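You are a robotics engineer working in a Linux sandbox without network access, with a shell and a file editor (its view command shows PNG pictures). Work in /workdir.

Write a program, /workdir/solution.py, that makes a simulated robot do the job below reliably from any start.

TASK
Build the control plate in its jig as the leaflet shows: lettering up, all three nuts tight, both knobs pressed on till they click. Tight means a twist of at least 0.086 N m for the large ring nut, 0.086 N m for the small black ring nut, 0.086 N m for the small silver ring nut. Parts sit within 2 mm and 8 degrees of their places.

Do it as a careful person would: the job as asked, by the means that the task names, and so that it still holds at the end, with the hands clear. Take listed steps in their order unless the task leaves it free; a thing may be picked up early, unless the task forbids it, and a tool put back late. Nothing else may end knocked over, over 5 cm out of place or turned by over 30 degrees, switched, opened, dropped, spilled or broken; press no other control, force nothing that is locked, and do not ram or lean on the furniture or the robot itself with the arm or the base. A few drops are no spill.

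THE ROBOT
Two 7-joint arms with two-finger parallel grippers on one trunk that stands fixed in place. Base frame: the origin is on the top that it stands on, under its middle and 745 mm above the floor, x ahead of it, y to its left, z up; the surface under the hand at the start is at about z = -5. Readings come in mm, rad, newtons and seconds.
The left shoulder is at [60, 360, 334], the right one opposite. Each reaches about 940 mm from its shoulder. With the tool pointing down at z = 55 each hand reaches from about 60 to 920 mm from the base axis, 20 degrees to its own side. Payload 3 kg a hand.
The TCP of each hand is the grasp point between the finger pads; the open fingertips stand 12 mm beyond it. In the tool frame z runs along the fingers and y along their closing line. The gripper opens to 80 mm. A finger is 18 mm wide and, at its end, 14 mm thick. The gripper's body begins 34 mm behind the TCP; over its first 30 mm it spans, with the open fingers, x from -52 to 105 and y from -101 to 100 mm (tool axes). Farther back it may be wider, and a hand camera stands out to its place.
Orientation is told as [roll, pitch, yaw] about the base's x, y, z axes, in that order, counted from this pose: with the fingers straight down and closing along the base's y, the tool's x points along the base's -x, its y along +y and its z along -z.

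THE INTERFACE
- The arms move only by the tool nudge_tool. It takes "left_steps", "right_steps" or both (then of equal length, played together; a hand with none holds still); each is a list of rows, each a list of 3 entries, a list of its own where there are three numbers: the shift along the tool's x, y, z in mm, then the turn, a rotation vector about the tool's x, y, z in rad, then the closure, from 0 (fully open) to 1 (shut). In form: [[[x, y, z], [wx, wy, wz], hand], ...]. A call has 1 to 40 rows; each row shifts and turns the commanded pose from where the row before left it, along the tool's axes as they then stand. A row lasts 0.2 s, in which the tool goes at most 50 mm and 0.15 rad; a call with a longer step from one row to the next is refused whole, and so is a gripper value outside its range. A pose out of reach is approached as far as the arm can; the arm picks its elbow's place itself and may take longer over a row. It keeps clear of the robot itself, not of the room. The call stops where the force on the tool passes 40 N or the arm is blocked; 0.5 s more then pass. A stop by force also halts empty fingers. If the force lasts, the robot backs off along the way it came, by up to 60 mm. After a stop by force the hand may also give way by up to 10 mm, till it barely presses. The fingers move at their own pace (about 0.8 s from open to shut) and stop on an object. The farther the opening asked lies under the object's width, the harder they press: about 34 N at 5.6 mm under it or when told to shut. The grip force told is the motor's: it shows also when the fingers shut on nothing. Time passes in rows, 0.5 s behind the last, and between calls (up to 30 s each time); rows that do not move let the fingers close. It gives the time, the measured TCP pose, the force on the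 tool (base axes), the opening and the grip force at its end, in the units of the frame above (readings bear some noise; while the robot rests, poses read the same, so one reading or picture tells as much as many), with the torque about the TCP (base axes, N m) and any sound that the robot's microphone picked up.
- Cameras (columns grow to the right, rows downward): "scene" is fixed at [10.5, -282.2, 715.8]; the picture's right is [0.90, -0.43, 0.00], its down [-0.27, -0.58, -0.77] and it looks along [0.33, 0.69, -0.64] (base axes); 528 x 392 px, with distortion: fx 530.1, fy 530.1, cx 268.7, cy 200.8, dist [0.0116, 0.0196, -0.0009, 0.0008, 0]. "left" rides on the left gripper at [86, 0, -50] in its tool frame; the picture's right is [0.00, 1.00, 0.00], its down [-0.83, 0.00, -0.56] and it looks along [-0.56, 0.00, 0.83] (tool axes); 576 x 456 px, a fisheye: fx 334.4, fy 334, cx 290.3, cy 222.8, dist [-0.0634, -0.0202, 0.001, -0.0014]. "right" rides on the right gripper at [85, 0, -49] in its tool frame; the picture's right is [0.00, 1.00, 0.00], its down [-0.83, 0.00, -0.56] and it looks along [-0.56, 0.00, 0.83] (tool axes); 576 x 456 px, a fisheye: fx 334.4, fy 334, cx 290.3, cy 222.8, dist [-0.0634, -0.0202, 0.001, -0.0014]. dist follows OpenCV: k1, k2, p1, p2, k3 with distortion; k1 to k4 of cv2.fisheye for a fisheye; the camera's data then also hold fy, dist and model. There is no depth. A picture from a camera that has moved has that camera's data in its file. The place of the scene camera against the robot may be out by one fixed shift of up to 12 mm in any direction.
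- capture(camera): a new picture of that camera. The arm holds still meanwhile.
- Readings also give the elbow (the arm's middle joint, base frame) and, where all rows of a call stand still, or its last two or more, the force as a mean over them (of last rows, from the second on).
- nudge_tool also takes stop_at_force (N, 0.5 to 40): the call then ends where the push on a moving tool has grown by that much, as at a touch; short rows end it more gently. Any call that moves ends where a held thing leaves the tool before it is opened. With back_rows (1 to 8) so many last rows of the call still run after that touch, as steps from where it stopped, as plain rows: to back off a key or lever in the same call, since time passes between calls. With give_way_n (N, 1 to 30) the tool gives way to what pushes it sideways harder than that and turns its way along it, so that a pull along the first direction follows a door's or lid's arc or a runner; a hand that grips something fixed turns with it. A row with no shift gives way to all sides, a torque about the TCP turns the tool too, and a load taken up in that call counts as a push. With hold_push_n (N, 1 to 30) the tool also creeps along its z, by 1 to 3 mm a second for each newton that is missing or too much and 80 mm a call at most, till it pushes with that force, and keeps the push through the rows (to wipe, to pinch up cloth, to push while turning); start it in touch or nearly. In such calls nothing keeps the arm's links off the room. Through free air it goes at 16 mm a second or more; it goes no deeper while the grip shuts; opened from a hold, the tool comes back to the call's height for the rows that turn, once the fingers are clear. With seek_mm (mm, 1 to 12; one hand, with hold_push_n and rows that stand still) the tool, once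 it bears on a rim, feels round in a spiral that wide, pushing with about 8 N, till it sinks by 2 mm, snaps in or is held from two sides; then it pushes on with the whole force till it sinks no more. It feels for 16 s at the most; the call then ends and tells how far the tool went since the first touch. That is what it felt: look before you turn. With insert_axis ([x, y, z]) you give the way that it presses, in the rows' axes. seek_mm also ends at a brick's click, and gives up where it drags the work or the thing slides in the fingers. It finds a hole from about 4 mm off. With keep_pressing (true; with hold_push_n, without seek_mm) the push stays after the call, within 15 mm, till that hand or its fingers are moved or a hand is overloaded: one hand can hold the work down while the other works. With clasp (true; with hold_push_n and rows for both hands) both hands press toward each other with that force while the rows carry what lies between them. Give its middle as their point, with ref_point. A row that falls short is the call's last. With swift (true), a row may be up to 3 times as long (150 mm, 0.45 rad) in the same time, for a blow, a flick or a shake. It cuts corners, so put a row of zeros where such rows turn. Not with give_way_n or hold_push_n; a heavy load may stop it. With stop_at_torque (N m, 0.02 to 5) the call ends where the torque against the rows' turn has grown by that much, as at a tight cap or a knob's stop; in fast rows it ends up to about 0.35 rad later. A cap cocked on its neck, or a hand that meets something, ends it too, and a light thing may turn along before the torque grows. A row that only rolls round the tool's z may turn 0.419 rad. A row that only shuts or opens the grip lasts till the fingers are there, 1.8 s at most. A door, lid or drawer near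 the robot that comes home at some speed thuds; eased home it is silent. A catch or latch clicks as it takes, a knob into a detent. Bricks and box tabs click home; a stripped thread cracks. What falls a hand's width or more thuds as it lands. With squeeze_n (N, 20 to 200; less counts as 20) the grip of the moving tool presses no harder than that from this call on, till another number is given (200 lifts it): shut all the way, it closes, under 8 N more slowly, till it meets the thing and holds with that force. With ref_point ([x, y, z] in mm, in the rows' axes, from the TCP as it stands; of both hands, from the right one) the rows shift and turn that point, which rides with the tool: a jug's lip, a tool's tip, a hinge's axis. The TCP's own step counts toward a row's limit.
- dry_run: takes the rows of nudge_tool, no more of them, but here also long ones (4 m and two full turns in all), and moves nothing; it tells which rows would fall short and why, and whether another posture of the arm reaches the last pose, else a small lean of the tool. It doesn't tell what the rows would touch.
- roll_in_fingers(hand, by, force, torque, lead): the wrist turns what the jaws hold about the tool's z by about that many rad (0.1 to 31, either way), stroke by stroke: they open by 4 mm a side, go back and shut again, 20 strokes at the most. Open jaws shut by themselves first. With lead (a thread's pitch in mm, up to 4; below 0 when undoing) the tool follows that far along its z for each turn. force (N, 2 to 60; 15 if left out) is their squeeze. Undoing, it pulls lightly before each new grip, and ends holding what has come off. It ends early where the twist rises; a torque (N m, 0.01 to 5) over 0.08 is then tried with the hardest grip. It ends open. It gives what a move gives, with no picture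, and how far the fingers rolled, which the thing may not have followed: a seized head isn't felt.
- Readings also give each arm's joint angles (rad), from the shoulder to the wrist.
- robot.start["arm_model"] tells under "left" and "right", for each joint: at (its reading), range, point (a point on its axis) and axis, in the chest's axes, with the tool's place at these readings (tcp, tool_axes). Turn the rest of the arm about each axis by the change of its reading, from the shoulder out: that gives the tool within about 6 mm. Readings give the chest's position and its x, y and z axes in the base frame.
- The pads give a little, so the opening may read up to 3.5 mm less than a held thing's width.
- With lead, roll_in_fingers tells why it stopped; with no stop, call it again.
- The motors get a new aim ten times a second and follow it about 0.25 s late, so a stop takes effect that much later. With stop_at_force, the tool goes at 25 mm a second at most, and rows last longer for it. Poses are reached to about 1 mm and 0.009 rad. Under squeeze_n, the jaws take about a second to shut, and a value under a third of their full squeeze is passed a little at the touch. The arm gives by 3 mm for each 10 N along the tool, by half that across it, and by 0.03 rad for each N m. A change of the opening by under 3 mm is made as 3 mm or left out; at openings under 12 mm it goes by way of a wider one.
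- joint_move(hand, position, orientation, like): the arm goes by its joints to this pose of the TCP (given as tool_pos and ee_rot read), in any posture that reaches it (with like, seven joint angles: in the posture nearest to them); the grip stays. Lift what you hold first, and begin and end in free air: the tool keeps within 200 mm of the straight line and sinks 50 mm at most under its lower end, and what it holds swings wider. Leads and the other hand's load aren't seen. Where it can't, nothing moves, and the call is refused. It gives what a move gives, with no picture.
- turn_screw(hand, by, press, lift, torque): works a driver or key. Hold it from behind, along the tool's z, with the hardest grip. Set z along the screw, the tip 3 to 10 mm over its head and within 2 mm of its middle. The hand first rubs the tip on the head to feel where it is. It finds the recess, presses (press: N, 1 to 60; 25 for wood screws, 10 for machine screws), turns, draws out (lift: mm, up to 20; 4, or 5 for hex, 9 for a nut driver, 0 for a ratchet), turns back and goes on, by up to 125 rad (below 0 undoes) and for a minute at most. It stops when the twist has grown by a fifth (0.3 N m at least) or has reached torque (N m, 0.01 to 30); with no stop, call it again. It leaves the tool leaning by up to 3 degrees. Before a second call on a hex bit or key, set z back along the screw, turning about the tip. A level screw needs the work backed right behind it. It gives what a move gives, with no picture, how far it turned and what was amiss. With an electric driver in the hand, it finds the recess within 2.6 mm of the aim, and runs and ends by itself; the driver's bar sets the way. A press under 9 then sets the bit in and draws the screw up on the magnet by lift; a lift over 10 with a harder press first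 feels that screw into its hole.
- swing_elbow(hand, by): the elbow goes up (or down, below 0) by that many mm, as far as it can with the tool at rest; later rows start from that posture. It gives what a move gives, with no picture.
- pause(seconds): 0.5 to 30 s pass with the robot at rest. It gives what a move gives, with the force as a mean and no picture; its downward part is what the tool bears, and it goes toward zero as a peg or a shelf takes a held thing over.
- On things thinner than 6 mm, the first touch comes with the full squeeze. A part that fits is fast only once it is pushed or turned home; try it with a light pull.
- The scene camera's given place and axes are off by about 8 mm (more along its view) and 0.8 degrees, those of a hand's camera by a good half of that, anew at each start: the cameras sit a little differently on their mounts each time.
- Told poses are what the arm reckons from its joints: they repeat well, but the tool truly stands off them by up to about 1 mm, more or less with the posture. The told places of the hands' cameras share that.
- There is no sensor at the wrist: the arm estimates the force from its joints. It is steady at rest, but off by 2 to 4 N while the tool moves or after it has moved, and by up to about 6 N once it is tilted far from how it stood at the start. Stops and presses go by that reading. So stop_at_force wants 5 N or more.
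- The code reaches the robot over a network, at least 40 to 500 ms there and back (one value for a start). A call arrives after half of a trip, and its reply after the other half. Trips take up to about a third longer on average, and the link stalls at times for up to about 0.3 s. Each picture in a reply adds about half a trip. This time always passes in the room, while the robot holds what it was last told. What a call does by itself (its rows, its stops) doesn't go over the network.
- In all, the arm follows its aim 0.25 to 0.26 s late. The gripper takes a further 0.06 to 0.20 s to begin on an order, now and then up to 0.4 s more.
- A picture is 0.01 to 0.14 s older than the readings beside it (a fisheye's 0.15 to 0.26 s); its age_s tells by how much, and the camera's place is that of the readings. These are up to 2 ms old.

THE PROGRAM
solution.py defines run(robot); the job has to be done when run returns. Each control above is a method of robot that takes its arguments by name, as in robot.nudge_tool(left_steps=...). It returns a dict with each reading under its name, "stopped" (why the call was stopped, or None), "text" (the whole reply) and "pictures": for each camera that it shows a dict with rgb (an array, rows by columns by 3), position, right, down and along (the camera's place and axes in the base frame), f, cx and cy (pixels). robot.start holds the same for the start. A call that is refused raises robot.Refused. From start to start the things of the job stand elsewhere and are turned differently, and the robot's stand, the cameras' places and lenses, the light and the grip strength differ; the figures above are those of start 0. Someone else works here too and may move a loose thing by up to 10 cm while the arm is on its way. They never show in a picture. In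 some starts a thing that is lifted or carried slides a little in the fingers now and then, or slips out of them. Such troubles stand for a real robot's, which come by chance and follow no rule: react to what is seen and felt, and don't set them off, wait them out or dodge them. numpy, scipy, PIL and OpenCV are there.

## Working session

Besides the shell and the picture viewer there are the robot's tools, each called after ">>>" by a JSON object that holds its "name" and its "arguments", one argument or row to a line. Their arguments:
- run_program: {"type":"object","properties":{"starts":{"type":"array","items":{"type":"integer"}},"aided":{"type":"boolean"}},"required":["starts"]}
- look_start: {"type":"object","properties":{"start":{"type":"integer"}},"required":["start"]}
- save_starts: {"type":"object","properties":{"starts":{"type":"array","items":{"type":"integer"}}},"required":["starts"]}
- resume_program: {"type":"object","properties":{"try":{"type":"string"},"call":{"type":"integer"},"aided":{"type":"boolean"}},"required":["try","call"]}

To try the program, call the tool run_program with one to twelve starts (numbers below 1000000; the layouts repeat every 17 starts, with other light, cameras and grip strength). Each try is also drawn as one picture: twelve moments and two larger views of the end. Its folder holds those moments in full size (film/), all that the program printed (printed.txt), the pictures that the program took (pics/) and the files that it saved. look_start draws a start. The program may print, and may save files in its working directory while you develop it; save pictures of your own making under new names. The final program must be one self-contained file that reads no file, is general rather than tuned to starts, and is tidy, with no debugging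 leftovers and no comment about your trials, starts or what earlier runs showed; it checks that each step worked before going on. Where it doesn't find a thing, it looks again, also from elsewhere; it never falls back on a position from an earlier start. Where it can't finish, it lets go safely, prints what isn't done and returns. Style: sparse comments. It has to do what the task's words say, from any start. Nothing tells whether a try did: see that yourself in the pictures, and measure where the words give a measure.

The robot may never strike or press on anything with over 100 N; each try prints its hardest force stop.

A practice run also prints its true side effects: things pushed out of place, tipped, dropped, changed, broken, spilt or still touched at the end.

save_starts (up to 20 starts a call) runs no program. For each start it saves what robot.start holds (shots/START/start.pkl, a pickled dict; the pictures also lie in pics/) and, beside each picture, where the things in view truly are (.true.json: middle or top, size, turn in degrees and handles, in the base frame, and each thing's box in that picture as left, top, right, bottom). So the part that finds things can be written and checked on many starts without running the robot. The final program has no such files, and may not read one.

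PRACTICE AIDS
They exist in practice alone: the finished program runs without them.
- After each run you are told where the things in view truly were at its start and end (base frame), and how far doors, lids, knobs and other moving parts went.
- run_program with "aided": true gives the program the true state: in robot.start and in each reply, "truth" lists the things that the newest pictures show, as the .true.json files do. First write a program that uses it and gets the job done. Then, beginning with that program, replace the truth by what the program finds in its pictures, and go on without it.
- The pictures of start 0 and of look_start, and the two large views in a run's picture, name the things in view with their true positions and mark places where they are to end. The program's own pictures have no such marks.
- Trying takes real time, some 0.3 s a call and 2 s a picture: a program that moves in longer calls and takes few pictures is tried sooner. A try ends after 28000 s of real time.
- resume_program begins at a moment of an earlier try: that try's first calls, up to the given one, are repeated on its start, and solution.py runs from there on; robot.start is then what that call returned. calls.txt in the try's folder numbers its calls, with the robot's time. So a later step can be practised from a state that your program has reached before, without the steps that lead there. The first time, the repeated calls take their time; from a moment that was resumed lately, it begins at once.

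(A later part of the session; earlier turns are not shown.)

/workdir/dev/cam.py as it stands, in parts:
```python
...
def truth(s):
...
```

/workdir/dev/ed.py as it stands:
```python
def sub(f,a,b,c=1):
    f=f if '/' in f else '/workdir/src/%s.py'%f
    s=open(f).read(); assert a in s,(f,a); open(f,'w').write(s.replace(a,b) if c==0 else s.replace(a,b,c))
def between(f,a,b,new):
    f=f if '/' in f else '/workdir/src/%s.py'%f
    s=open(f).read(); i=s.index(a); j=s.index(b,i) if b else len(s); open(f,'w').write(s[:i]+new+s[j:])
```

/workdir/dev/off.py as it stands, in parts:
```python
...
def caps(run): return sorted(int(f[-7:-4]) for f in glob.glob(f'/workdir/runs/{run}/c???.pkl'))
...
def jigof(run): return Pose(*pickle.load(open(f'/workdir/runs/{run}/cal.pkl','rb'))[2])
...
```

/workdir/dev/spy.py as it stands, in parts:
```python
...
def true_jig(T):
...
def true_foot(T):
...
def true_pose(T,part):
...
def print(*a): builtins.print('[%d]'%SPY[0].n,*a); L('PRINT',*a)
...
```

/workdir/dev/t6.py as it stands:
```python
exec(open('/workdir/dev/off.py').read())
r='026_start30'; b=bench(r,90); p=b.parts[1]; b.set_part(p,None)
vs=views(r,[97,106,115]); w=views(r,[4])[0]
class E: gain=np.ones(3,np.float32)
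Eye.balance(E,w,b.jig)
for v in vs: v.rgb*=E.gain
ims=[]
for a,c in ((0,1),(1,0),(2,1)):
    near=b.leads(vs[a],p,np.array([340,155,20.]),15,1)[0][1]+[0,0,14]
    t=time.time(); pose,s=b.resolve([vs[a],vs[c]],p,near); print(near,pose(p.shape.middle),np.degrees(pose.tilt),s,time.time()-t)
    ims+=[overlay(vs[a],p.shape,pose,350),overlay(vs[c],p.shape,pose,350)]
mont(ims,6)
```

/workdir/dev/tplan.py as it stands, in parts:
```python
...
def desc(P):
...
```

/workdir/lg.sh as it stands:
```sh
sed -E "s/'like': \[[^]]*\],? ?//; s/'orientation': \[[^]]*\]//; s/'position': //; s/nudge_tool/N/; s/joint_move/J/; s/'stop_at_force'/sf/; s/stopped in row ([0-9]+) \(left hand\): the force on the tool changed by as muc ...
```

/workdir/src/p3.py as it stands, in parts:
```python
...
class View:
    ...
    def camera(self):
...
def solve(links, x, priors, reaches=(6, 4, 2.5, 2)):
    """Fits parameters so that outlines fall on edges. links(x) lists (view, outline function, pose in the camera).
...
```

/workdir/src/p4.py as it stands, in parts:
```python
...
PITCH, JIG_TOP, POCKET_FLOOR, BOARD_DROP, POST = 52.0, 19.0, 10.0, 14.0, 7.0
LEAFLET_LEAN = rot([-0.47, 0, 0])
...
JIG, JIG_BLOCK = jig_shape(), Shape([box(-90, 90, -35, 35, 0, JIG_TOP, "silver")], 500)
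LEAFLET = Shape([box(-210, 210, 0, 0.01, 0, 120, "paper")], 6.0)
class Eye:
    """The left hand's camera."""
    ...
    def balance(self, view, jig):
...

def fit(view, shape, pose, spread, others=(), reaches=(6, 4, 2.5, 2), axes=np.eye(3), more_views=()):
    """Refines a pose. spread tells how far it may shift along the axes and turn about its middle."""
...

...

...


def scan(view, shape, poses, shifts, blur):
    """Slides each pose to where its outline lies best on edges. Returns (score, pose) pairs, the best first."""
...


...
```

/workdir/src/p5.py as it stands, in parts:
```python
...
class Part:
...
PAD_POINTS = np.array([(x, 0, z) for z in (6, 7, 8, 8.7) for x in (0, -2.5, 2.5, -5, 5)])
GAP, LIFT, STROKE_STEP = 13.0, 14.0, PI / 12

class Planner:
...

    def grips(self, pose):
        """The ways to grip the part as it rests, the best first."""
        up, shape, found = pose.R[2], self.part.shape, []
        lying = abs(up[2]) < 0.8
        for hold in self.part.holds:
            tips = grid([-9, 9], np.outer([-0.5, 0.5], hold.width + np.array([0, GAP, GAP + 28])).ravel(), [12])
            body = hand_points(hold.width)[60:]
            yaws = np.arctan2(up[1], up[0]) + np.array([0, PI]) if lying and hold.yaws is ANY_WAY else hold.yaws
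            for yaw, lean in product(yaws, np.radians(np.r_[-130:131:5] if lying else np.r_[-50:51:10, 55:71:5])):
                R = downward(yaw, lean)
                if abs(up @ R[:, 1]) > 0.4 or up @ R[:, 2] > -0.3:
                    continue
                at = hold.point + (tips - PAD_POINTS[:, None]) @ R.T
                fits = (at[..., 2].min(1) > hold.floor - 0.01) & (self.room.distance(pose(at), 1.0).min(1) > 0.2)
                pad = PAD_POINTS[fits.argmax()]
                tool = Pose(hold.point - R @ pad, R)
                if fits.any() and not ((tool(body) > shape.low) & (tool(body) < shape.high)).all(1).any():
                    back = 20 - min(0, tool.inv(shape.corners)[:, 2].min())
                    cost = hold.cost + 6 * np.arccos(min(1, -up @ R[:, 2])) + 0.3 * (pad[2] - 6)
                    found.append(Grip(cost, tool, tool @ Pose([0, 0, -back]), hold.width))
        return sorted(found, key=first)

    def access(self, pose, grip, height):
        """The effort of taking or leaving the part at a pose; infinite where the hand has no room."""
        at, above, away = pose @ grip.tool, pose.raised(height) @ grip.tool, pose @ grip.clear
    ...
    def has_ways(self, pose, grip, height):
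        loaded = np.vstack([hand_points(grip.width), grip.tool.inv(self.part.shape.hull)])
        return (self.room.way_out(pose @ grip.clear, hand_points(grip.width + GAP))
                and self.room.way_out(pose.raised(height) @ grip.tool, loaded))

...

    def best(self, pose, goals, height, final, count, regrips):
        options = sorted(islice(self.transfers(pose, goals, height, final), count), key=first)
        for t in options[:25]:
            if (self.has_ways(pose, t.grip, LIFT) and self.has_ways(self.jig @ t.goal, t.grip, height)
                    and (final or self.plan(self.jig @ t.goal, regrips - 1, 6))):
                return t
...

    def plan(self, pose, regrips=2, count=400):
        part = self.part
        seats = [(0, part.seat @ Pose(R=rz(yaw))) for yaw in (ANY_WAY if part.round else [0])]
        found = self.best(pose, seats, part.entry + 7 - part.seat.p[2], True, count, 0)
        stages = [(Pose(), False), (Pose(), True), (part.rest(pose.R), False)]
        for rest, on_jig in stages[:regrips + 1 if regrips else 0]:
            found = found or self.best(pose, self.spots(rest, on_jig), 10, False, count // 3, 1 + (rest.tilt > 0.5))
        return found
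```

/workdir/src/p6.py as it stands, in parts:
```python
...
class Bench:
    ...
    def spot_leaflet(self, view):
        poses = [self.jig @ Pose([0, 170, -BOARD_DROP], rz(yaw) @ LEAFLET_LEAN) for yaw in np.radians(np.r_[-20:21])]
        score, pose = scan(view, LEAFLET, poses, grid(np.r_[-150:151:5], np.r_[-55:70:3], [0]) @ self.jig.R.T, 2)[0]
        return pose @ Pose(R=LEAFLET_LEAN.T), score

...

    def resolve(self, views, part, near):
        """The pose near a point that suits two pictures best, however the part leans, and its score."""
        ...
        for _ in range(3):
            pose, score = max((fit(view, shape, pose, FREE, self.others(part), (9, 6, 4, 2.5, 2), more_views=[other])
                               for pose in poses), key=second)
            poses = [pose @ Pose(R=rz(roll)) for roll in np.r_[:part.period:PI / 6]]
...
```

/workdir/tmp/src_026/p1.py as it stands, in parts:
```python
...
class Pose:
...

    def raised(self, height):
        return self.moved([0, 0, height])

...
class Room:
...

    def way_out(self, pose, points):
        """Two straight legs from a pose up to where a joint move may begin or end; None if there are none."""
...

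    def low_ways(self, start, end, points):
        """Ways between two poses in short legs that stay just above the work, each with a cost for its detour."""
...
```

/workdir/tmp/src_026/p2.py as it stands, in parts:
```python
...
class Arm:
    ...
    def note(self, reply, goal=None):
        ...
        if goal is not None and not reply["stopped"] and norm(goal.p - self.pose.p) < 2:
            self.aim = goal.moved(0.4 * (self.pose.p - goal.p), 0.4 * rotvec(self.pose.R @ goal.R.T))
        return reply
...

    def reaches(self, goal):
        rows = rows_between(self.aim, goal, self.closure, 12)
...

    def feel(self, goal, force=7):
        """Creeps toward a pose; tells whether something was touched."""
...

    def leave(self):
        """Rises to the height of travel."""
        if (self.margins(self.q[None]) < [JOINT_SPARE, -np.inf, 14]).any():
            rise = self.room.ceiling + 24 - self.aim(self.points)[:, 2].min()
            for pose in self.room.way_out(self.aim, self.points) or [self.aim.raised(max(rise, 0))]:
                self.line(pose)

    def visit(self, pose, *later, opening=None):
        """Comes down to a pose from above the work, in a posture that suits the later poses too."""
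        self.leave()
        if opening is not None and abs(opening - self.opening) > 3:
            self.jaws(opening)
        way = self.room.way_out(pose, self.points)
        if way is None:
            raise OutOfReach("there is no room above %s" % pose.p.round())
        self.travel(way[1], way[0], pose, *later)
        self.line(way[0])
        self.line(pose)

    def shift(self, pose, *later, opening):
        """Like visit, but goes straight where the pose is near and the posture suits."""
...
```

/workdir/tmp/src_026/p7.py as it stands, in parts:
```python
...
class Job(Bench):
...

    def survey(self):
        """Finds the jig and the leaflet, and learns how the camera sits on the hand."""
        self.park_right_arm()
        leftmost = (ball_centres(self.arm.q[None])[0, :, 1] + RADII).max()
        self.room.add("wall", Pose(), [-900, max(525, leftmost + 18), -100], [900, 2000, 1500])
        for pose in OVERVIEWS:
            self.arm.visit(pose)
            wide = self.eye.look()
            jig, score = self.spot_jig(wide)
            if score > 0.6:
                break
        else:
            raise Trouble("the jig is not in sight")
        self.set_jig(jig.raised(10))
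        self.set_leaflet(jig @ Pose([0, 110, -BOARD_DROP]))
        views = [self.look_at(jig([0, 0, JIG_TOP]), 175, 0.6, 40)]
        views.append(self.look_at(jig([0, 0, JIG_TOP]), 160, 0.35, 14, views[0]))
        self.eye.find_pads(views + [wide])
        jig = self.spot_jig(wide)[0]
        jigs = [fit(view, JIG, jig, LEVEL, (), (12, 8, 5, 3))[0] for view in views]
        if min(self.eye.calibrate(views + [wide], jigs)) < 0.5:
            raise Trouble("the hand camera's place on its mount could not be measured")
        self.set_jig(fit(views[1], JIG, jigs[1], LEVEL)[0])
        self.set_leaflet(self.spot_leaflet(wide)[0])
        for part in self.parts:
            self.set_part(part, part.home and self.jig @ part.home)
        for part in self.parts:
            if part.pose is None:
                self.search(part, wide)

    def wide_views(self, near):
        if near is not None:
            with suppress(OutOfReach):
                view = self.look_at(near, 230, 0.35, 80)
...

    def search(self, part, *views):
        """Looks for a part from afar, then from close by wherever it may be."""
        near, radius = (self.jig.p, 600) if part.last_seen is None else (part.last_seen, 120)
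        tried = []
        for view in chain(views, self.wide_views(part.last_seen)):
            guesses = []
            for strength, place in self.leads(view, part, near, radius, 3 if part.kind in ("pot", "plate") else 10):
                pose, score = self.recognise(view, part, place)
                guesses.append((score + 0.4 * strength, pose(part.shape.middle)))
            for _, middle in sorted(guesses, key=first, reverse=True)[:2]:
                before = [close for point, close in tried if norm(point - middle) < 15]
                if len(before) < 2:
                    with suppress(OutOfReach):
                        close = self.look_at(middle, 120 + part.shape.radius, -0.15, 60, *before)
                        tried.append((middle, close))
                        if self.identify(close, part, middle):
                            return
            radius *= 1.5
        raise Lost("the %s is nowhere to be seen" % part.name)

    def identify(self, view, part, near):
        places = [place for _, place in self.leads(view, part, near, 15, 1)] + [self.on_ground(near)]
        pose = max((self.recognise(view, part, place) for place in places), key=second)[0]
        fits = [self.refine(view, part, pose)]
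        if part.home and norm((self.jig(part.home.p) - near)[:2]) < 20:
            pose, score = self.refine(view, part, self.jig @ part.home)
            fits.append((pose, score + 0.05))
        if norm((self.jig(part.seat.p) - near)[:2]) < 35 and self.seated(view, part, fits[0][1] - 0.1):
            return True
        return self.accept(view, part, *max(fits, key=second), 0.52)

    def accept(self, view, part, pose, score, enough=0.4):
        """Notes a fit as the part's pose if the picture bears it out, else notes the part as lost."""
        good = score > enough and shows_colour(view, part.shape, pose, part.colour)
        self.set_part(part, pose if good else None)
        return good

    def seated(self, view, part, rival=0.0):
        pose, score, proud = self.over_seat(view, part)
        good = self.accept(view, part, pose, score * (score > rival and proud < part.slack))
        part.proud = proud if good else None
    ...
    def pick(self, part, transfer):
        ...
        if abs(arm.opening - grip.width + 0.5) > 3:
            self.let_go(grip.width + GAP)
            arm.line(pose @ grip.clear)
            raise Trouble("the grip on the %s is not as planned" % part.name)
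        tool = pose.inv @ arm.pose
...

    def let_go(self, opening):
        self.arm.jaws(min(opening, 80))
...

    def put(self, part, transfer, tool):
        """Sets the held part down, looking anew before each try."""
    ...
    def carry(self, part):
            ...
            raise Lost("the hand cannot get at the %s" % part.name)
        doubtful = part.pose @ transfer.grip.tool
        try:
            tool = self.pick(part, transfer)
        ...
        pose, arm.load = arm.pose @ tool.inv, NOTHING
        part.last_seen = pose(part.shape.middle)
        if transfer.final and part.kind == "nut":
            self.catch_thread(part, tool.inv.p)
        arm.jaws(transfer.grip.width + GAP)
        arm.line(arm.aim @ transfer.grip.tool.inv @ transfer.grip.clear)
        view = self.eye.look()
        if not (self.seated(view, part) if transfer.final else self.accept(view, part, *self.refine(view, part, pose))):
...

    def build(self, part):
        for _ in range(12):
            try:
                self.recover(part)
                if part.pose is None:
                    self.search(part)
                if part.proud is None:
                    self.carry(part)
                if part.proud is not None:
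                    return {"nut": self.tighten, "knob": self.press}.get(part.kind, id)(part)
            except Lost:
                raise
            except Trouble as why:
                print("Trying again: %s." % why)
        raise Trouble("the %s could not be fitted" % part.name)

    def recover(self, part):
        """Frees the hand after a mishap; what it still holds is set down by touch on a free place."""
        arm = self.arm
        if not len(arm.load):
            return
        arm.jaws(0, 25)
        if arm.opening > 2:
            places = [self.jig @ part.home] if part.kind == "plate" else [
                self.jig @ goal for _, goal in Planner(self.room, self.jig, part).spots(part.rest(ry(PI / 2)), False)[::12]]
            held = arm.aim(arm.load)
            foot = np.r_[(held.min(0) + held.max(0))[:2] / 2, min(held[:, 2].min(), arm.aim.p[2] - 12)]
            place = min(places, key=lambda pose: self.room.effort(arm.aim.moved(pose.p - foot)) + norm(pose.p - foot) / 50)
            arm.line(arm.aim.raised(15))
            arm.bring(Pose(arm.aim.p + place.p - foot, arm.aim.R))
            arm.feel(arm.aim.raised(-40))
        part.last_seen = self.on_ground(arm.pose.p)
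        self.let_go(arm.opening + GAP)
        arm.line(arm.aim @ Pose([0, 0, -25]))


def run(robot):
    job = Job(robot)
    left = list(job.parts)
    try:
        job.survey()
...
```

View /workdir/tmp/a.png

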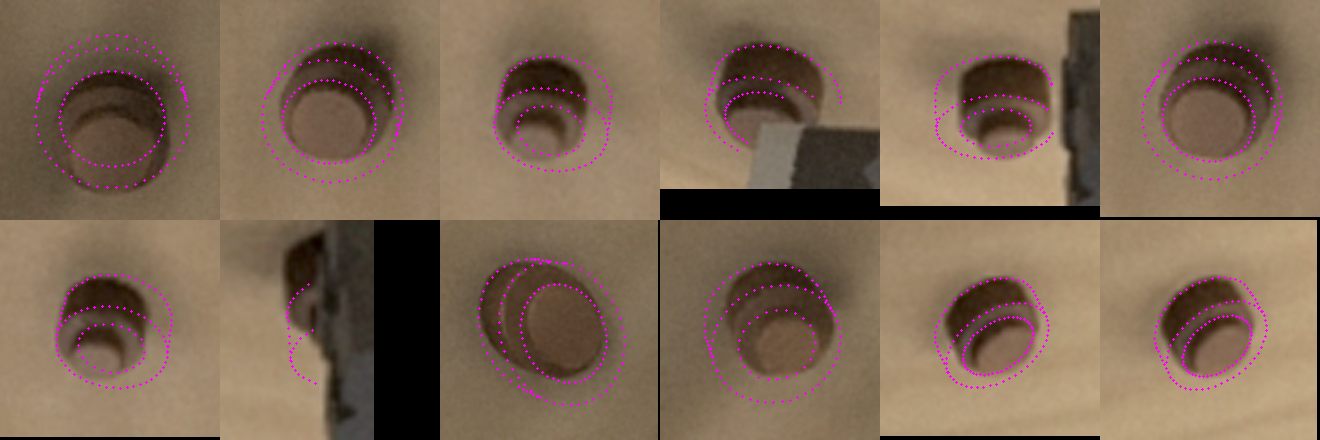

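```bash
cd /workdir && python3 - <<'E'
exec(open('dev/ed.py').read())
# ---- motion
between('p1','    def way_out(','    def low_ways(','''    def ways_out(self, pose, points):
        """Ways of two straight legs from a pose up to where a joint move may begin or end."""
        rise = max(0, self.ceiling + 24 - pose(points)[:, 2].min())
        margin = min(0, self.distance(pose(points)).min() - 0.1)
        outward = unit((pose.p - SHOULDER) * [1, 1, 0])
        for shift in (0, 15, 30, -25, 50, -50, 80, 110):
            gate = pose.raised(rise).moved(shift * outward)
            if self.clear(points, [gate], 13) and self.effort(gate, 5) < np.inf:
                for knee in (pose.raised(rise * share) for share in (1, 0.5, 0.2, 0.05)):
                    if self.clear(points, [pose, knee, gate], margin) and self.effort(knee) < np.inf:
                        yield knee, gate

''')
sub('p5','''        return (self.room.way_out(pose @ grip.clear, hand_points(grip.width + GAP))
                and self.room.way_out(pose.raised(height) @ grip.tool, loaded))''','''        return (any(self.room.ways_out(pose @ grip.clear, hand_points(grip.width + GAP)))
                and any(self.room.ways_out(pose.raised(height) @ grip.tool, loaded)))''')
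sub('p1','''    def raised(self, height):
''','''    def toward(self, other, share):
        return self.moved(share * (other.p - self.p), share * rotvec(other.R @ self.R.T))

    def raised(self, height):
''')
sub('p2','goal.moved(0.4 * (self.pose.p - goal.p), 0.4 * rotvec(self.pose.R @ goal.R.T))','goal.toward(self.pose, 0.4)')
between('p2','    def reaches(','    def feel(','''    def reaches(self, *goals):
        rows = [row for a, b in zip((self.aim, *goals), goals) for row in rows_between(a, b, self.closure, 12)]
        return "fall short" not in self.robot.dry_run(left_steps=rows[:40])["text"]

    def line(self, goal, tolerance=1.5, guard=15):
        """Goes straight through free air."""
        if max(norm(goal.p - self.aim.p), 80 * norm(rotvec(goal.R @ self.aim.R.T))) < tolerance:
            return
        if not self.reaches(goal):
            self.steer(goal)
        elif self.nudge(rows_between(self.aim, goal, self.closure, 4), goal, stop_at_force=guard)["stopped"]:
            raise Trouble("a straight move was stopped")

    def steer(self, goal):
        """Goes straight by small joint moves, where the posture that the arm would pick itself does not reach."""
        need = [JOINT_SPARE, 8, min(3, self.margins(self.q[None], True)[0, 2] - 0.5)]
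        for last in self.ranked([goal], 3)[0][:12]:
            path, count = [self.q], 1 + int(max(np.abs(last - self.q).max() / 0.2, norm(goal.p - self.aim.p) / 15))
            for share in np.linspace(0, 1, count + 1)[1:]:
                options = np.vstack([postures(self.aim.toward(goal, share)), last])
                path.append(options[self.gap(options, self.q + share * (last - self.q)).argmin()])
            swept = np.linspace(path[:-1], path[1:], 5).reshape(-1, 7)
            if np.abs(np.diff(path, axis=0)).max() < 0.5 and (self.margins(swept, True) >= need).all():
                if all(self.joint_move(q, 0) for q in path[1:]):
                    return
        raise OutOfReach("a straight move is out of reach")

''')
between('p2','    def leave(','    def shift(','''    def leave(self):
        """Rises to the height of travel."""
        if (self.margins(self.q[None]) < [JOINT_SPARE, -np.inf, 14]).any():
            up = [self.aim.raised(max(0, self.room.ceiling + 24 - self.aim(self.points)[:, 2].min()))]
            for pose in next((way for way in self.room.ways_out(self.aim, self.points) if self.reaches(*way)), up):
                self.line(pose)

    def visit(self, pose, *later, opening=None):
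        """Comes down to a pose from above the work, in a posture that suits the later poses too."""
        self.leave()
        if opening is not None and abs(opening - self.opening) > 3:
            self.jaws(opening)
        for knee, gate in self.room.ways_out(pose, self.points):
            self.travel(gate, knee, pose, *later)
            self.line(knee)
            return self.line(pose)
        raise OutOfReach("there is no room above %s" % pose.p.round())

''')
# ---- two-view fit
between('p4','def fit(','def scan(','''def fit(view, shape, pose, spread, others=(), reaches=(6, 4, 2.5, 2), axes=np.eye(3), also=()):
    """Refines a pose. spread tells how far it may shift along the axes and turn about its middle.

    Each further view in also may be off by a small shift of its own.
    """
    def placed(x):
        turned = pose.moved(axes @ x[:3], axes @ x[3:6])
        return turned.moved((pose.R - turned.R) @ shape.middle)

    def links(x):
        return [(v, visible(shape, others), v.camera.inv @ placed(x).moved(shift))
                for v, shift in zip((view, *also), (0, *x[6:].reshape(-1, 3)))]

    spread = np.maximum([*spread, *[0.15] * 3 * len(also)], 1e-6)
    x, scores = solve(links, np.zeros(len(spread)), lambda x: x / spread, reaches)
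    return placed(x), np.mean(scores)


''')
sub('p6','more_views=[other])\n','also=[other])\n')
# ---- planner
between('p5','    def grips(','    def access(','''    def grips(self, pose):
        """The ways to grip the part as it rests, the best first."""
        up, shape, found = pose.R[2], self.part.shape, []
        leans = np.radians(np.r_[-50:51:10, 55:71:5] if up[2] > 0.97 else np.r_[-180:180:5])
        for hold in self.part.holds[:1 if up[2] < INVERTED else None]:
            tips = grid([-9, 9], np.outer([-0.5, 0.5], hold.width + np.array([0, GAP, GAP + 28])).ravel(), [12])
            body = hand_points(hold.width)[60:]
            rolled = abs(up[2]) < 0.8 and hold.yaws is ANY_WAY
            for yaw, lean in product(np.arctan2(up[1], up[0]) + np.array([0, PI]) if rolled else hold.yaws, leans):
                R = downward(yaw, lean)
                if abs(up @ R[:, 1]) > 0.6 or up @ R[:, 2] > -0.3:
                    continue
                at = hold.point + (tips - PAD_POINTS[:, None]) @ R.T
                fits = (at[..., 2].min(1) > hold.floor - 0.01) | (up[2] < INVERTED)
                fits &= self.room.distance(pose(at), 1.0).min(1) > 0.2
                pad = PAD_POINTS[fits.argmax()]
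                tool = Pose(hold.point - R @ pad, R)
                if fits.any() and not ((tool(body) > shape.low) & (tool(body) < shape.high)).all(1).any():
                    back = 20 - min(0, tool.inv(shape.corners)[:, 2].min())
                    cost = hold.cost + 6 * np.arccos(min(1, -up @ R[:, 2])) + 0.3 * (pad[2] - 6)
                    found.append(Grip(cost, tool, tool @ Pose([0, 0, -back]), hold.width))
        return sorted(found, key=first)

''')
sub('p5','GAP, LIFT, STROKE_STEP = 13.0, 14.0, PI / 12','GAP, LIFT, STROKE_STEP, INVERTED = 13.0, 14.0, PI / 12, -0.4')
s=open('src/p5.py').read(); i=s.index('    def plan(self')
s=s[:i]+'''    def plan(self, pose, regrips=2, count=400):
        part = self.part
        if pose.R[2, 2] < INVERTED:
            lying = [spot for roll in ANY_WAY[::6] for spot in self.spots(part.rest(ry(PI / 2) @ rz(roll)), False)]
            return self.best(pose, lying, 10, False, 60) or self.best(pose, self.spots(part.rest(pose.R), False), 10, False, 60)
        seats = [(0, part.seat @ Pose(R=rz(yaw))) for yaw in (ANY_WAY if part.round else [0])]
        found = self.best(pose, seats, part.entry + 7 - part.seat.p[2], True, count)
        stages = [(Pose(), False, 0), (Pose(), True, 0), (part.rest(pose.R), False, 1), (part.rest(pose.R), False, None)]
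        for rest, on_jig, later in stages[:2 * regrips]:
            found = found or self.best(pose, self.spots(rest, on_jig), 10, False, count // 3, later)
        return found
'''
open('src/p5.py','w').write(s)
sub('p5','''    def best(self, pose, goals, height, final, count, regrips):
''','''    def best(self, pose, goals, height, final, count, regrips=None):
        """The cheapest transfer; with regrips, one after which the seat is reached with so many more."""
''')
sub('p5','(final or self.plan(self.jig @ t.goal, regrips - 1, 6))','(regrips is None or self.plan(self.jig @ t.goal, regrips, 6))')
# ---- search
sub('p6','''    def resolve(''','''    def identify(self, view, part, near):
        """Like recognise, but from close by and more exactly."""
        places = [place for _, place in self.leads(view, part, near, 15, 1)] + [self.on_ground(near)]
        fits = [self.refine(view, part, max((self.recognise(view, part, place) for place in places), key=second)[0])]
        if part.home and norm((self.jig(part.home.p) - near)[:2]) < 20:
            fits.append(self.refine(view, part, self.jig @ part.home))
        return fits[-1] if fits[-1][1] > fits[0][1] - 0.05 else fits[0]

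    def is_post(self, part, pose):
        """Whether a fit has taken one of the round parts' posts for the part."""
        off = {other: self.jig.inv(pose(part.shape.middle)) - other.home(other.shape.middle) for other in self.parts if other.round}
        return any(norm(d[:2]) < 9 and (other is not part or abs(d[2]) > 3 or pose.tilt > 0.3) for other, d in off.items())

    def resolve(''')
between('p7','    def survey(','    def wide_views(','''    def survey(self):
        """Finds the jig, the leaflet and the parts that have no place of their own."""
        self.park_right_arm()
        leftmost = (ball_centres(self.arm.q[None])[0, :, 1] + RADII).max()
        self.room.add("wall", Pose(), [-900, max(525, leftmost + 18), -100], [900, 2000, 1500])
        wide = next((view for view in self.wide_views(None) if self.find_jig(view)), None)
        if wide is None:
            raise Lost("the jig is not in sight")
        self.eye.balance(wide, self.jig)
        self.set_leaflet(self.spot_leaflet(wide))
        for part in self.parts:
            self.set_part(part, part.home and self.jig @ part.home)
        for part in self.parts:
            if part.pose is None:
                self.search(part, wide)

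    def find_jig(self, wide):
        """Measures the jig from close by, and with it how the camera sits on the hand."""
        jig, score = self.spot_jig(wide)
        if score < 0.6:
            return False
        self.set_jig(jig.raised(10))
        self.set_leaflet(jig @ Pose([0, 110, -BOARD_DROP]))
        views = [self.look_at(jig([0, 0, JIG_TOP]), 175, 0.6, 40)]
        views.append(self.look_at(jig([0, 0, JIG_TOP]), 160, 0.35, 14, views[0]))
        self.eye.find_pads(views + [wide])
        jig = self.spot_jig(wide)[0]
        jigs = [fit(view, JIG, jig, LEVEL, (), (12, 8, 5, 3))[0] for view in views]
        scores = self.eye.calibrate(views + [wide], jigs)
        self.set_jig(fit(views[1], JIG, jigs[1], LEVEL)[0])
        return min(scores) > 0.5

''')
sub('p6','''        score, pose = scan(view, LEAFLET, poses, grid(np.r_[-150:151:5], np.r_[-55:70:3], [0]) @ self.jig.R.T, 2)[0]
        return pose @ Pose(R=LEAFLET_LEAN.T), score''','''        shifts = grid(np.r_[-150:151:5], np.r_[-55:70:3], [0]) @ self.jig.R.T
        return scan(view, LEAFLET, poses, shifts, 2)[0][1] @ Pose(R=LEAFLET_LEAN.T)''')
between('p7','    def search(','    def seated(','''    def search(self, part, *views):
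        """Looks for a part from afar, then from close by wherever it may be."""
        near, radius = (self.jig.p, 600) if part.last_seen is None else (part.last_seen, 120)
        tried = []
        for view in chain(views, self.wide_views(part.last_seen)):
            guesses = []
            for strength, place in self.leads(view, part, near, radius, 3 if part.kind in ("pot", "plate") else 12):
                pose, score = self.recognise(view, part, place)
                if not self.is_post(part, pose):
                    guesses.append((score + 0.4 * strength, pose(part.shape.middle)))
            if part.home:
                guesses.append((self.refine(view, part, self.jig @ part.home)[1] + 0.2, self.jig(part.home(part.shape.middle))))
            fresh = (middle for _, middle in sorted(guesses, key=first, reverse=True)
                     if all(norm(middle - point) > 10 for point in tried))
            for middle in islice(fresh, 2):
                tried.append(middle)
                with suppress(OutOfReach):
                    if self.inspect(part, middle):
                        return
            radius *= 1.5
        raise Lost("the %s is nowhere to be seen" % part.name)

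    def inspect(self, part, near):
        """Looks closely for a part near a point, from a second side too unless the first look settles it."""
        view = self.look_at(near, 120 + part.shape.radius, -0.15)
        pose, score = self.identify(view, part, near)
        if norm((self.jig(part.seat.p) - near)[:2]) < 35 and self.seated(view, part, score - 0.1):
            return True
        if self.accept(view, part, pose, score, 0.64):
            return True
        other = self.look_at(near, 120 + part.shape.radius, -0.15, unlike=view)
        fits = [fit(view, part.shape, start, part.freedom(RESTING), self.others(part), also=[other])
                for start in (pose, self.identify(other, part, near)[0])]
        pose, score = self.resolve([view, other], part, near)
        return self.accept(view, part, *max(fits + [(pose, score - 0.05)], key=second), 0.5)

    def accept(self, view, part, pose, score, enough=None):
        """Notes a fit as the part's pose if the picture bears it out, else notes the part as lost."""
        good = (score > (enough or (0.47 if part.kind == "nut" else 0.4)) and not self.is_post(part, pose)
                and shows_colour(view, part.shape, pose, part.colour))
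        self.set_part(part, pose if good else None)
        return good

''')
sub('p7','''        doubtful = part.pose @ transfer.grip.tool
''','''        arm.leave()
        doubtful = part.pose @ transfer.grip.tool
''')
sub('p7','''        part.last_seen = pose(part.shape.middle)
        if transfer.final and part.kind == "nut":
            self.catch_thread(part, tool.inv.p)
        arm.jaws(transfer.grip.width + GAP)
        arm.line(arm.aim @ transfer.grip.tool.inv @ transfer.grip.clear)
''','''        part.last_seen = pose(part.shape.middle)
        if transfer.final and part.kind == "nut":
            self.catch_thread(part, tool.inv.p)
        self.let_go(transfer.grip.width + GAP, norm(transfer.grip.tool.p - transfer.grip.clear.p))
''')
sub('p7','''            self.let_go(grip.width + GAP)
            arm.line(pose @ grip.clear)
''','''            self.let_go(grip.width + GAP, norm(grip.tool.p - grip.clear.p))
''')
between('p7','    def let_go(','    def put(','''    def let_go(self, opening, back):
        """Opens the fingers and draws them back, as far as the arm can."""
        arm = self.arm
        arm.jaws(min(opening, 80))
        arm.load = NOTHING
        for share in (1, 0.8, 0.6, 0.3):
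            with suppress(OutOfReach):
                return arm.line(arm.aim @ Pose([0, 0, -share * back]))

    def in_hand(self, view, part, tool):
        """Measures the hand's pose in the frame of the part that it holds."""
        held, pad = view.tool @ tool.inv, view.tool @ Pose([0, 0, 6])
        twirls = np.r_[-0.4:0.41:0.2] if part.kind in ("pot", "switch") else [0]
        fits = [fit(view, part.shape, held, part.freedom([.5, .5, .3, .002, .002, .01]))]
        starts = [pad @ Pose(R=ry(swing)) @ pad.inv @ held @ Pose(R=rz(twirl))
                  for swing in np.r_[-0.6:0.61:0.1] for twirl in twirls]
        shifts = grid(np.r_[-7:7.1:0.7], [0], np.r_[-4:8.1:0.7]) @ view.tool.R.T
        for _, start in scan(view, part.shape, starts, shifts, 2)[:4]:
            axes = np.c_[np.cross(view.tool.R[:, 1], start.R[:, 2]), view.tool.R[:, 1], start.R[:, 2]]
            pose, score = fit(view, part.shape, start, [2, .5, 2, .003, .1, .003 + max(twirls) / 8], axes=axes)
            fits.append((pose, score - 0.07))
        pose, score = max(fits, key=second)
        if score < 0.4:
            raise Trouble("the %s does not sit in the fingers as it should" % part.name)
        return pose.inv @ view.tool

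''')
s=open('src/p7.py').read(); i=s.index('    def build(')
s=s[:i]+'''    def build(self, part):
        for _ in range(14):
            try:
                if part.pose is None:
                    self.search(part)
                if part.proud is None:
                    self.carry(part)
                if part.proud is not None:
                    return {"nut": self.tighten, "knob": self.press}.get(part.kind, id)(part)
            except (Trouble, self.robot.Refused) as why:
                if len(self.arm.load):
                    with suppress(Trouble):
                        self.set_aside(part)
                if isinstance(why, Lost):
                    raise
                print("Trying again: %s." % why)
        raise Lost("the %s could not be fitted" % part.name)

    def set_aside(self, part):
        """Frees the hand after a mishap; what it still holds is set down by touch on an open place."""
        arm = self.arm
        arm.jaws(0, 25)
        if arm.opening > 2:
            held = arm.aim(arm.load)
            foot = np.r_[(held.min(0) + held.max(0))[:2] / 2, arm.aim(arm.points)[:, 2].min()]
            places = self.jig([part.home.p] if part.kind == "plate" else grid(np.r_[-200:261:10], np.r_[-60:61:10], [0]))
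            costs = norm(places - foot, axis=1) / 60 - self.room.distance(places + [0, 0, 70], 70.0)
            poses = [arm.aim.moved(place - foot).raised(12) for place in places[np.argsort(costs)[:8]]]
            with suppress(Trouble):
                arm.bring(min(poses, key=self.room.effort))
        if arm.opening > 2:
            arm.feel(arm.aim.raised(-45))
        part.last_seen = self.on_ground(arm.pose.p)
        self.let_go(arm.opening + GAP, 30)


def run(robot):
    job = Job(robot)
    left = list(job.parts)
    try:
        job.survey()
        while left:
            job.build(left[0])
            left.pop(0)
    except (Trouble, robot.Refused) as why:
        print("Stopped: %s. Not fitted: %s." % (why, ", ".join(part.name for part in left)))
    with suppress(Trouble, robot.Refused):
        job.arm.visit(OVERVIEWS[0])
'''
open('src/p7.py','w').write(s)
E
cat dev/tplan.py; cat dev/front.py dev/resume.py; python3 dev/t6.py; cat > dev/tlead.py <<'E'
exec(open('/workdir/dev/off.py').read())
for r in sys.argv[1:]:
    v=views(r,caps(r)[1:2])[0]; b=Bench(); b.set_jig(jigof(r))
    class E: gain=np.ones(3,np.float32)
    Eye.balance(E,v,b.jig); b.set_leaflet(b.spot_leaflet(v))
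    for p in b.parts: b.set_part(p,p.home and b.jig@p.home)
    for p in b.parts[1:4]:
        q=p.pose; b.set_part(p,None)
        print(r,p.name,[(round(s,2),pl.round().tolist(),round(b.recognise(v,p,pl)[1],2)) for s,pl in b.leads(v,p,b.jig.p,600,3)]); b.set_part(p,q)
E
python3 dev/tlead.py 026_start18 026_start21 026_start24 026_start25 023_start5 | sed 's/np.float..//g'
```

```text
import sys; sys.path.insert(0,'/workdir/dev')
from off import *
from cam import truth
exec(open('/workdir/dev/tru.py').read())
def desc(P):
    R=P.R; lean=np.degrees(np.arctan2(R[2,0],-R[2,2])); yaw=np.degrees(np.arctan2(-R[0,1],R[1,1])); return '(%4.0f %4.0f %3.0f y%4.0f l%3.0f)'%(*P.p,yaw,lean)
if __name__=='__main__':
  for s in map(int,sys.argv[1:]):
    T=truth(s); b=Bench(); J=true_jig(T); b.set_jig(J); b.set_leaflet(true_foot(T))
    for p in b.parts:
        P=J@p.home if p.home else true_pose(T,p)
        if p.kind=='pot':
            P.p[2]=J.p[2]-(14 if P.p[2]<J.p[2]-7 else 0)
            if T[TN[p.name]]['tilt']>45: P=Pose([*T[TN[p.name]]['centre'][:2],P.p[2]],rz(.05 if s==5 else .3))@p.rest(ry(PI/2)@rz(0 if s==5 else PI))
        b.set_part(p,P)
    print('== layout',s)
    for p in b.parts:
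        for k in range(4):
            t0=time.time(); t=b.plan(p)
            if t is None: print(p.name,'NO PLAN',round(time.time()-t0,1)); b.set_part(p,J@p.seat); break
            G=J@t.goal@t.grip.tool
            print('%-13s %4.1fs cost %5.1f w %4.1f'%(p.name,time.time()-t0,t.cost,t.grip.width),t.grip.tool.p.round(0),desc(p.pose@t.grip.tool),desc(G),'' if t.final else 'STAGE %s'%t.goal.p.round(),'own %.0f %.0f'%tuple(self_clearance(postures(X)).max() for X in (p.pose@t.grip.tool,G.raised(t.height))),('stroke %.1f'%Planner(b.room,J,p).stroke(G)[0]) if p.kind=='nut' else '')
            b.set_part(p,J@t.goal)
            if t.final: break
_b=Job.build
Job.build=lambda job,part: _b(job,part) if job.parts.index(part)<4 else None

def resume(run,n,built,proud=None):
    s=pickle.load(open('/workdir/runs/%s/s%03d.pkl'%(run,n),'rb'))
    def survey(job):
        job.eye.told_mount,job.eye.mount,jig,foot=[Pose(*a) for a in s['cal']]
        job.set_jig(jig); job.set_leaflet(foot)
        for i,(p,q) in enumerate(zip(job.parts,s['parts'])): job.set_part(p,q and Pose(*q)); p.proud=0 if i<built else proud if i==built else None
    Job.survey=survey; b=Job.build
    Job.build=lambda job,part: None if job.parts.index(part)<built else b(job,part)
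[316.724 169.969  20.111] [333.74  160.253  28.291] 172.8047262974963 0.7072192553518992 16.361315965652466
[322.3   138.206  20.111] [333.621 160.226  28.358] 172.82078381628705 0.7051879756120621 18.93418788909912
[316.724 169.969  20.111] [333.449 159.687  27.806] 172.82098249998583 0.6896660707806601 18.557066440582275
026_start18 blue pot [((1.0), [133.0, 515.0, -2.0], (0.81))]
026_start18 green pot [((1.0), [349.0, 297.0, 12.0], (0.77))]
026_start18 plate [((1.0), [307.0, 515.0, 12.0], (0.9)), ((0.93), [304.0, 563.0, 12.0], (0.9)), ((0.49), [297.0, 622.0, -2.0], (0.52))]
026_start21 blue pot [((1.0), [164.0, 673.0, -8.0], (0.79))]
026_start21 green pot [((1.0), [153.0, 629.0, -8.0], (0.77))]
026_start21 plate [((1.0), [349.0, 607.0, 6.0], (0.86)), ((0.49), [345.0, 713.0, -8.0], (0.6))]
026_start24 blue pot [((1.0), [113.0, 509.0, -8.0], (0.79))]
026_start24 green pot [((1.0), [135.0, 236.0, -8.0], (0.77))]
026_start24 plate [((1.0), [293.0, 564.0, 6.0], (0.85)), ((0.51), [286.0, 670.0, -8.0], (0.49))]
026_start25 blue pot [((1.0), [123.0, 447.0, -5.0], (0.78))]
026_start25 green pot [((1.0), [342.0, 382.0, 9.0], (0.71))]
026_start25 plate [((1.0), [312.0, 541.0, 9.0], (0.86)), ((0.48), [306.0, 649.0, -5.0], (0.58))]
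023_start5 blue pot [((1.0), [320.0, 274.0, 9.0], (0.69))]
023_start5 green pot [((1.0), [346.0, 565.0, -5.0], (0.5))]
023_start5 plate [((1.0), [268.0, 562.0, 9.0], (0.87)), ((0.49), [249.0, 664.0, -5.0], (0.52))]
```

```bash
cd /workdir && nproc; export OMP_NUM_THREADS=1 OPENBLAS_NUM_THREADS=1; seq 0 16 | xargs -P 6 -I{} sh -c 'python3 dev/tplan.py {} > tmp/pl{}.txt 2>&1'; for i in $(seq 0 16); do awk '/==/||/NO PLAN/||/STAGE/||/Error/||/cost +[2-9][0-9]\./||/cost +[0-9][0-9][0-9]/' tmp/pl$i.txt; done
```

```text
2
== layout 0
== layout 1
== layout 2
== layout 3
== layout 4
== layout 5
green pot     34.9s cost  -0.3 w  7.8 [-6.  0. 36.] ( 378  562  10 y   3 l  0) ( 287  118  24 y -20 l  0) STAGE [250. -20.   9.] own 158 121 
green pot     21.8s cost   3.6 w  7.8 [-5.  0. 37.] ( 288  118  23 y 160 l-10) ( 277  302  65 y -53 l 80) STAGE [78. 23. 19.] own 154 102 
large nut      3.9s cost  24.5 w 18.3 [ 0.  0. 13.] ( 214  237  29 y 172 l  0) ( 236  433  59 y -98 l  0)  own 31 2 stroke 2.1
black nut      4.9s cost  32.5 w 14.3 [ 0.  0. 13.] ( 221  185  29 y-113 l  0) ( 242  381  59 y-128 l  0)  own 33 8 stroke 1.6
silver nut     5.2s cost  22.3 w 14.3 [ 0.  0. 13.] ( 227  133  29 y-113 l  0) ( 248  329  59 y-128 l  0)  own 80 1 stroke 2.1
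== layout 6
blue pot      22.1s cost   0.5 w 23.5 [ 6. -3. 21.] ( 451  453   7 y  17 l  0) ( 294  611  21 y  19 l  0) STAGE [-153.  -21.    9.] own 167 134 
blue pot      11.4s cost   5.3 w 23.5 [ 7. -3. 24.] ( 298  612  22 y-161 l-25) ( 248  640  30 y-178 l 65) STAGE [-190.  -40.    0.] own 127 88 
== layout 7
green pot     23.6s cost   7.8 w  7.8 [-1. -1. 39.] ( 140  238  37 y 103 l-10) ( 338  130  51 y  93 l-10) STAGE [260.  70.   0.] own -2 106 
== layout 8
blue pot NO PLAN 22.7
== layout 9
== layout 10
== layout 11
== layout 12
== layout 13
== layout 14
== layout 15
== layout 16
```

```bash
cd /workdir && grep -n "PLAN\|PRINT\|BUILT" runs/020_start8/log.txt | head; sh lg.sh 020_start8 | cut -c1-300 | awk '/blue/{f=1} f' | head -30; cat > dev/t8.py <<'E'
import sys; sys.path.insert(0,'/workdir/dev')
from tplan import *
def setup(s):
    T=truth(s); b=Bench(); J=true_jig(T); b.set_jig(J); b.set_leaflet(true_foot(T))
    for p in b.parts:
        P=J@p.home if p.home else true_pose(T,p)
        if p.kind=='pot': P.p[2]=J.p[2]-(14 if P.p[2]<J.p[2]-7 else 0)
        b.set_part(p,P)
    return b
if __name__=='__main__':
    b=setup(8); b.set_part(b.parts[0],b.jig@b.parts[0].seat); p=b.parts[1]; pose=p.pose; print(pose.p,np.degrees(pose.yaw),b.jig.inv(pose.p),b.jig.p); b.set_part(p,None); P=Planner(b.room,b.jig,p)
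    rows=[]
    for g in P.grips(pose):
        at=pose@g.tool; q=postures(at)
        if len(q): rows.append((self_clearance(q).max().round(1),g.width,desc(at),b.room.distance(at(hand_points(g.width+GAP))).min().round(1),P.access(pose,g,LIFT),g))
    for r in sorted(rows,key=first,reverse=True)[:14]: print(*r[:5],P.has_ways(pose,r[5],LIFT))
E
python3 dev/t8.py
```

```text
[127.849 446.556  -6.   ] 80.0 [ -89.041 -140.684  -14.   ] [273. 365.   8.]
18.0 6 ( 130  450  41 y  50 l 70) -7.3 inf False
17.4 6 ( 130  450  41 y  65 l 70) -0.9 inf False
17.2 7.8 ( 131  450  32 y  50 l 70) -10.4 inf False
17.0 6 ( 131  449  41 y  35 l 70) -7.3 inf True
16.6 7.8 ( 130  451  32 y  65 l 70) -9.1 inf False
16.2 7.8 ( 132  449  32 y  35 l 70) -14.0 inf True
11.0 23.5 ( 132  451  19 y  80 l 70) -14.7 inf False
10.1 7.8 ( 129  451  32 y  80 l 70) -2.0 inf False
9.6 6 ( 129  450  41 y  80 l 70) 6.6 inf False
8.8 6 ( 130  449  41 y  50 l 65) -2.4 inf False
8.7 7.8 ( 131  450  33 y  50 l 65) -10.6 inf False
8.5 7.8 ( 132  448  32 y  20 l 70) -14.0 inf True
8.4 6 ( 129  450  41 y  65 l 65) -2.1 inf False
8.3 7.8 ( 130  451  33 y  65 l 65) -3.0 inf False
```

```bash
cd /workdir && cat > tmp/t.py <<'E'
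import sys; sys.path.insert(0,'/workdir/dev')
from t8 import *
b=setup(8); b.set_part(b.parts[0],b.jig@b.parts[0].seat); p=b.parts[1]; pose=p.pose; b.set_part(p,None); P=Planner(b.room,b.jig,p)
print(np.degrees(b.jig.yaw), b.jig([-320,0,0]))
def worst(pts,rad=0):
    out=[]
    for k,(c,R,h) in b.room.boxes.items():
        d=np.abs((pts-c)@R)-h; out.append(((norm(np.maximum(d,0),axis=-1)+np.minimum(d.max(-1),0)-rad).min().round(),k))
    return '%3.0f %-10s'%(lambda a:(a[0],str(a[1])[:10]))(min(out,key=first))
for z,w in((40,6),):
  for lean in (55,60,65,70,75,80):
    for yaw in range(20,180,15):
        R=downward(np.radians(yaw),np.radians(lean)); at=Pose(pose.p+[0,0,z]-R@[0,0,8],R); q=postures(at)
        if not len(q): continue
        sc=self_clearance(q); ac=b.room.arm_clearance(q); k=np.minimum(sc+4,ac-8).argmax()
        if sc[k]<-12: continue
        L=(LINK >= 3) & (RADII > 31)
        print(z,lean,yaw,'self %3.0f'%sc[k],'arm',worst(ball_centres(q[k:k+1])[0,L],RADII[L]),'hand',worst(at(hand_points(w+GAP))),'eff',[round(b.room.effort(x),1) for x in (at,at.raised(14),at@Pose([0,0,-20]))],q[k].round(1))
E
python3 tmp/t.py | sed 's/np.float64//g'
```

```text
-87.0 [256.252 684.561   8.   ]
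40 55 20 self  -7 arm  35 ('toggle s hand   5 board      eff [(inf), (inf), (3.1)] [ 1.9 -0.3 -2.6  2.9 -0.5  1.   0.2]
40 55 35 self  -7 arm  58 board      hand  -2 ('toggle s eff [(inf), (inf), (2.6)] [ 2.9 -0.3  2.8  2.9  0.   0.9 -0.1]
40 55 50 self  -7 arm  25 wall       hand   5 board      eff [(inf), (inf), (5.4)] [-2.2 -1.5  2.   2.8  1.2  1.9 -1. ]
40 55 65 self  -7 arm  -7 wall       hand   5 board      eff [(inf), (inf), (inf)] [-2.1  0.5  0.8  2.9 -0.4  1.   0.4]
40 55 80 self  -7 arm -26 wall       hand  10 board      eff [(inf), (inf), (inf)] [-2.6  0.8  1.   2.9 -0.7  1.1  0.7]
40 60 20 self   1 arm  30 ('toggle s hand  -1 board      eff [(5.4), (4.6), (1.6)] [ 0.5  0.6 -0.8  2.9  0.4  1.  -0.5]
40 60 35 self   2 arm  48 board      hand  -1 board      eff [(3.9), (3.7), (1.1)] [-0.7  0.3  0.   2.8 -0.1  1.   0. ]
40 60 50 self   3 arm  16 wall       hand  -1 board      eff [(6.2), (6.0), (inf)] [ 0.4  0.7 -0.9  2.8  0.7  1.2 -0.6]
40 60 65 self   2 arm -18 wall       hand  -1 board      eff [(inf), (inf), (inf)] [-1.8  0.4  0.6  2.8 -0.3  1.   0.3]
40 60 80 self   1 arm -38 wall       hand   9 board      eff [(inf), (inf), (inf)] [-1.8  0.4  0.5  2.9 -0.   1.   0.2]
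40 65 20 self   9 arm  26 ('toggle s hand  -6 board      eff [(3.6), (2.9), (1.0)] [ 2.  -0.4 -2.7  2.8 -0.5  1.1  0.2]
40 65 35 self  11 arm  37 board      hand  -6 board      eff [(2.4), (2.0), (0.3)] [-0.1  0.5 -0.5  2.8  0.2  1.1 -0.2]
40 65 50 self  12 arm   9 wall       hand  -6 board      eff [(6.0), (5.8), (inf)] [ 0.4  0.8 -0.9  2.7  0.7  1.4 -0.6]
40 65 65 self  11 arm -27 wall       hand  -4 board      eff [(inf), (inf), (inf)] [ 1.6 -0.5 -2.7  2.8 -0.1  1.1  0.2]
40 65 80 self  10 arm -48 wall       hand   6 board      eff [(inf), (inf), (inf)] [ 0.3 -1.3 -2.1  2.7 -1.   1.6  1. ]
40 65 95 self -12 arm -54 wall       hand   8 table      eff [(inf), (inf), (inf)] [ 0.5 -0.8 -2.3  2.8 -0.5  1.1  0.7]
40 70 20 self  11 arm  19 jig        hand -11 board      eff [(4.2), (2.8), (1.2)] [ 0.4  0.7 -0.7  2.7  0.3  1.2 -0.5]
40 70 35 self  20 arm  26 board      hand -11 board      eff [(2.2), (1.0), (0.6)] [ 0.2  0.7 -0.7  2.7  0.4  1.2 -0.4]
40 70 50 self  21 arm   2 wall       hand -11 board      eff [(inf), (inf), (inf)] [ 0.8  1.5 -1.   2.6  1.   1.9 -1. ]
40 70 65 self  20 arm -34 wall       hand  -4 board      eff [(inf), (inf), (inf)] [ 2.8 -0.6  2.6  2.7  0.4  1.2 -0.3]
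40 70 80 self  13 arm -56 wall       hand   3 table      eff [(inf), (inf), (inf)] [-2.3  0.8  0.8  2.7 -0.5  1.3  0.6]
40 70 95 self -10 arm -62 wall       hand   3 table      eff [(inf), (inf), (inf)] [-1.9  0.5  0.4  2.8  0.   1.1  0.2]
40 75 20 self  13 arm  10 jig        hand -14 board      eff [(5.6), (3.5), (2.6)] [ 0.2  0.6 -0.5  2.7  0.2  1.2 -0.3]
40 75 35 self  24 arm  15 board      hand -14 board      eff [(3.5), (1.5), (2.0)] [ 0.1  0.7 -0.6  2.7  0.3  1.3 -0.4]
40 75 50 self  29 arm  -3 wall       hand -11 board      eff [(inf), (inf), (inf)] [ 0.3  0.9 -0.8  2.6  0.6  1.5 -0.6]
40 75 65 self  26 arm -40 wall       hand -10 board      eff [(inf), (inf), (inf)] [-1.   0.5 -0.1  2.7  0.1  1.3 -0. ]
40 75 80 self  14 arm -63 wall       hand  -2 table      eff [(inf), (inf), (inf)] [ 0.3  1.4 -1.   2.6  1.   2.  -0.9]
40 75 95 self  -9 arm -69 wall       hand  -2 table      eff [(inf), (inf), (inf)] [-1.5  0.5  0.1  2.7  0.3  1.2  0. ]
40 80 20 self  14 arm   3 board      hand -14 board      eff [(inf), (4.9), (inf)] [-0.7  0.6  0.1  2.6 -0.3  1.3  0.1]
40 80 35 self  25 arm   3 board      hand -14 board      eff [(inf), (3.0), (inf)] [-0.2  0.7 -0.4  2.6  0.1  1.3 -0.2]
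40 80 50 self  30 arm  -6 wall       hand -14 board      eff [(inf), (inf), (inf)] [-0.8  0.6 -0.1  2.6  0.   1.3 -0. ]
40 80 65 self  27 arm -45 wall       hand -14 board      eff [(inf), (inf), (inf)] [-0.4  0.7 -0.5  2.6  0.4  1.4 -0.3]
40 80 80 self  16 arm -68 wall       hand  -7 table      eff [(inf), (inf), (inf)] [-0.5  0.8 -0.6  2.6  0.5  1.5 -0.4]
40 80 95 self  -8 arm -74 wall       hand  -7 table      eff [(inf), (inf), (inf)] [ 0.1  1.4 -1.   2.5  1.   2.1 -0.9]
```

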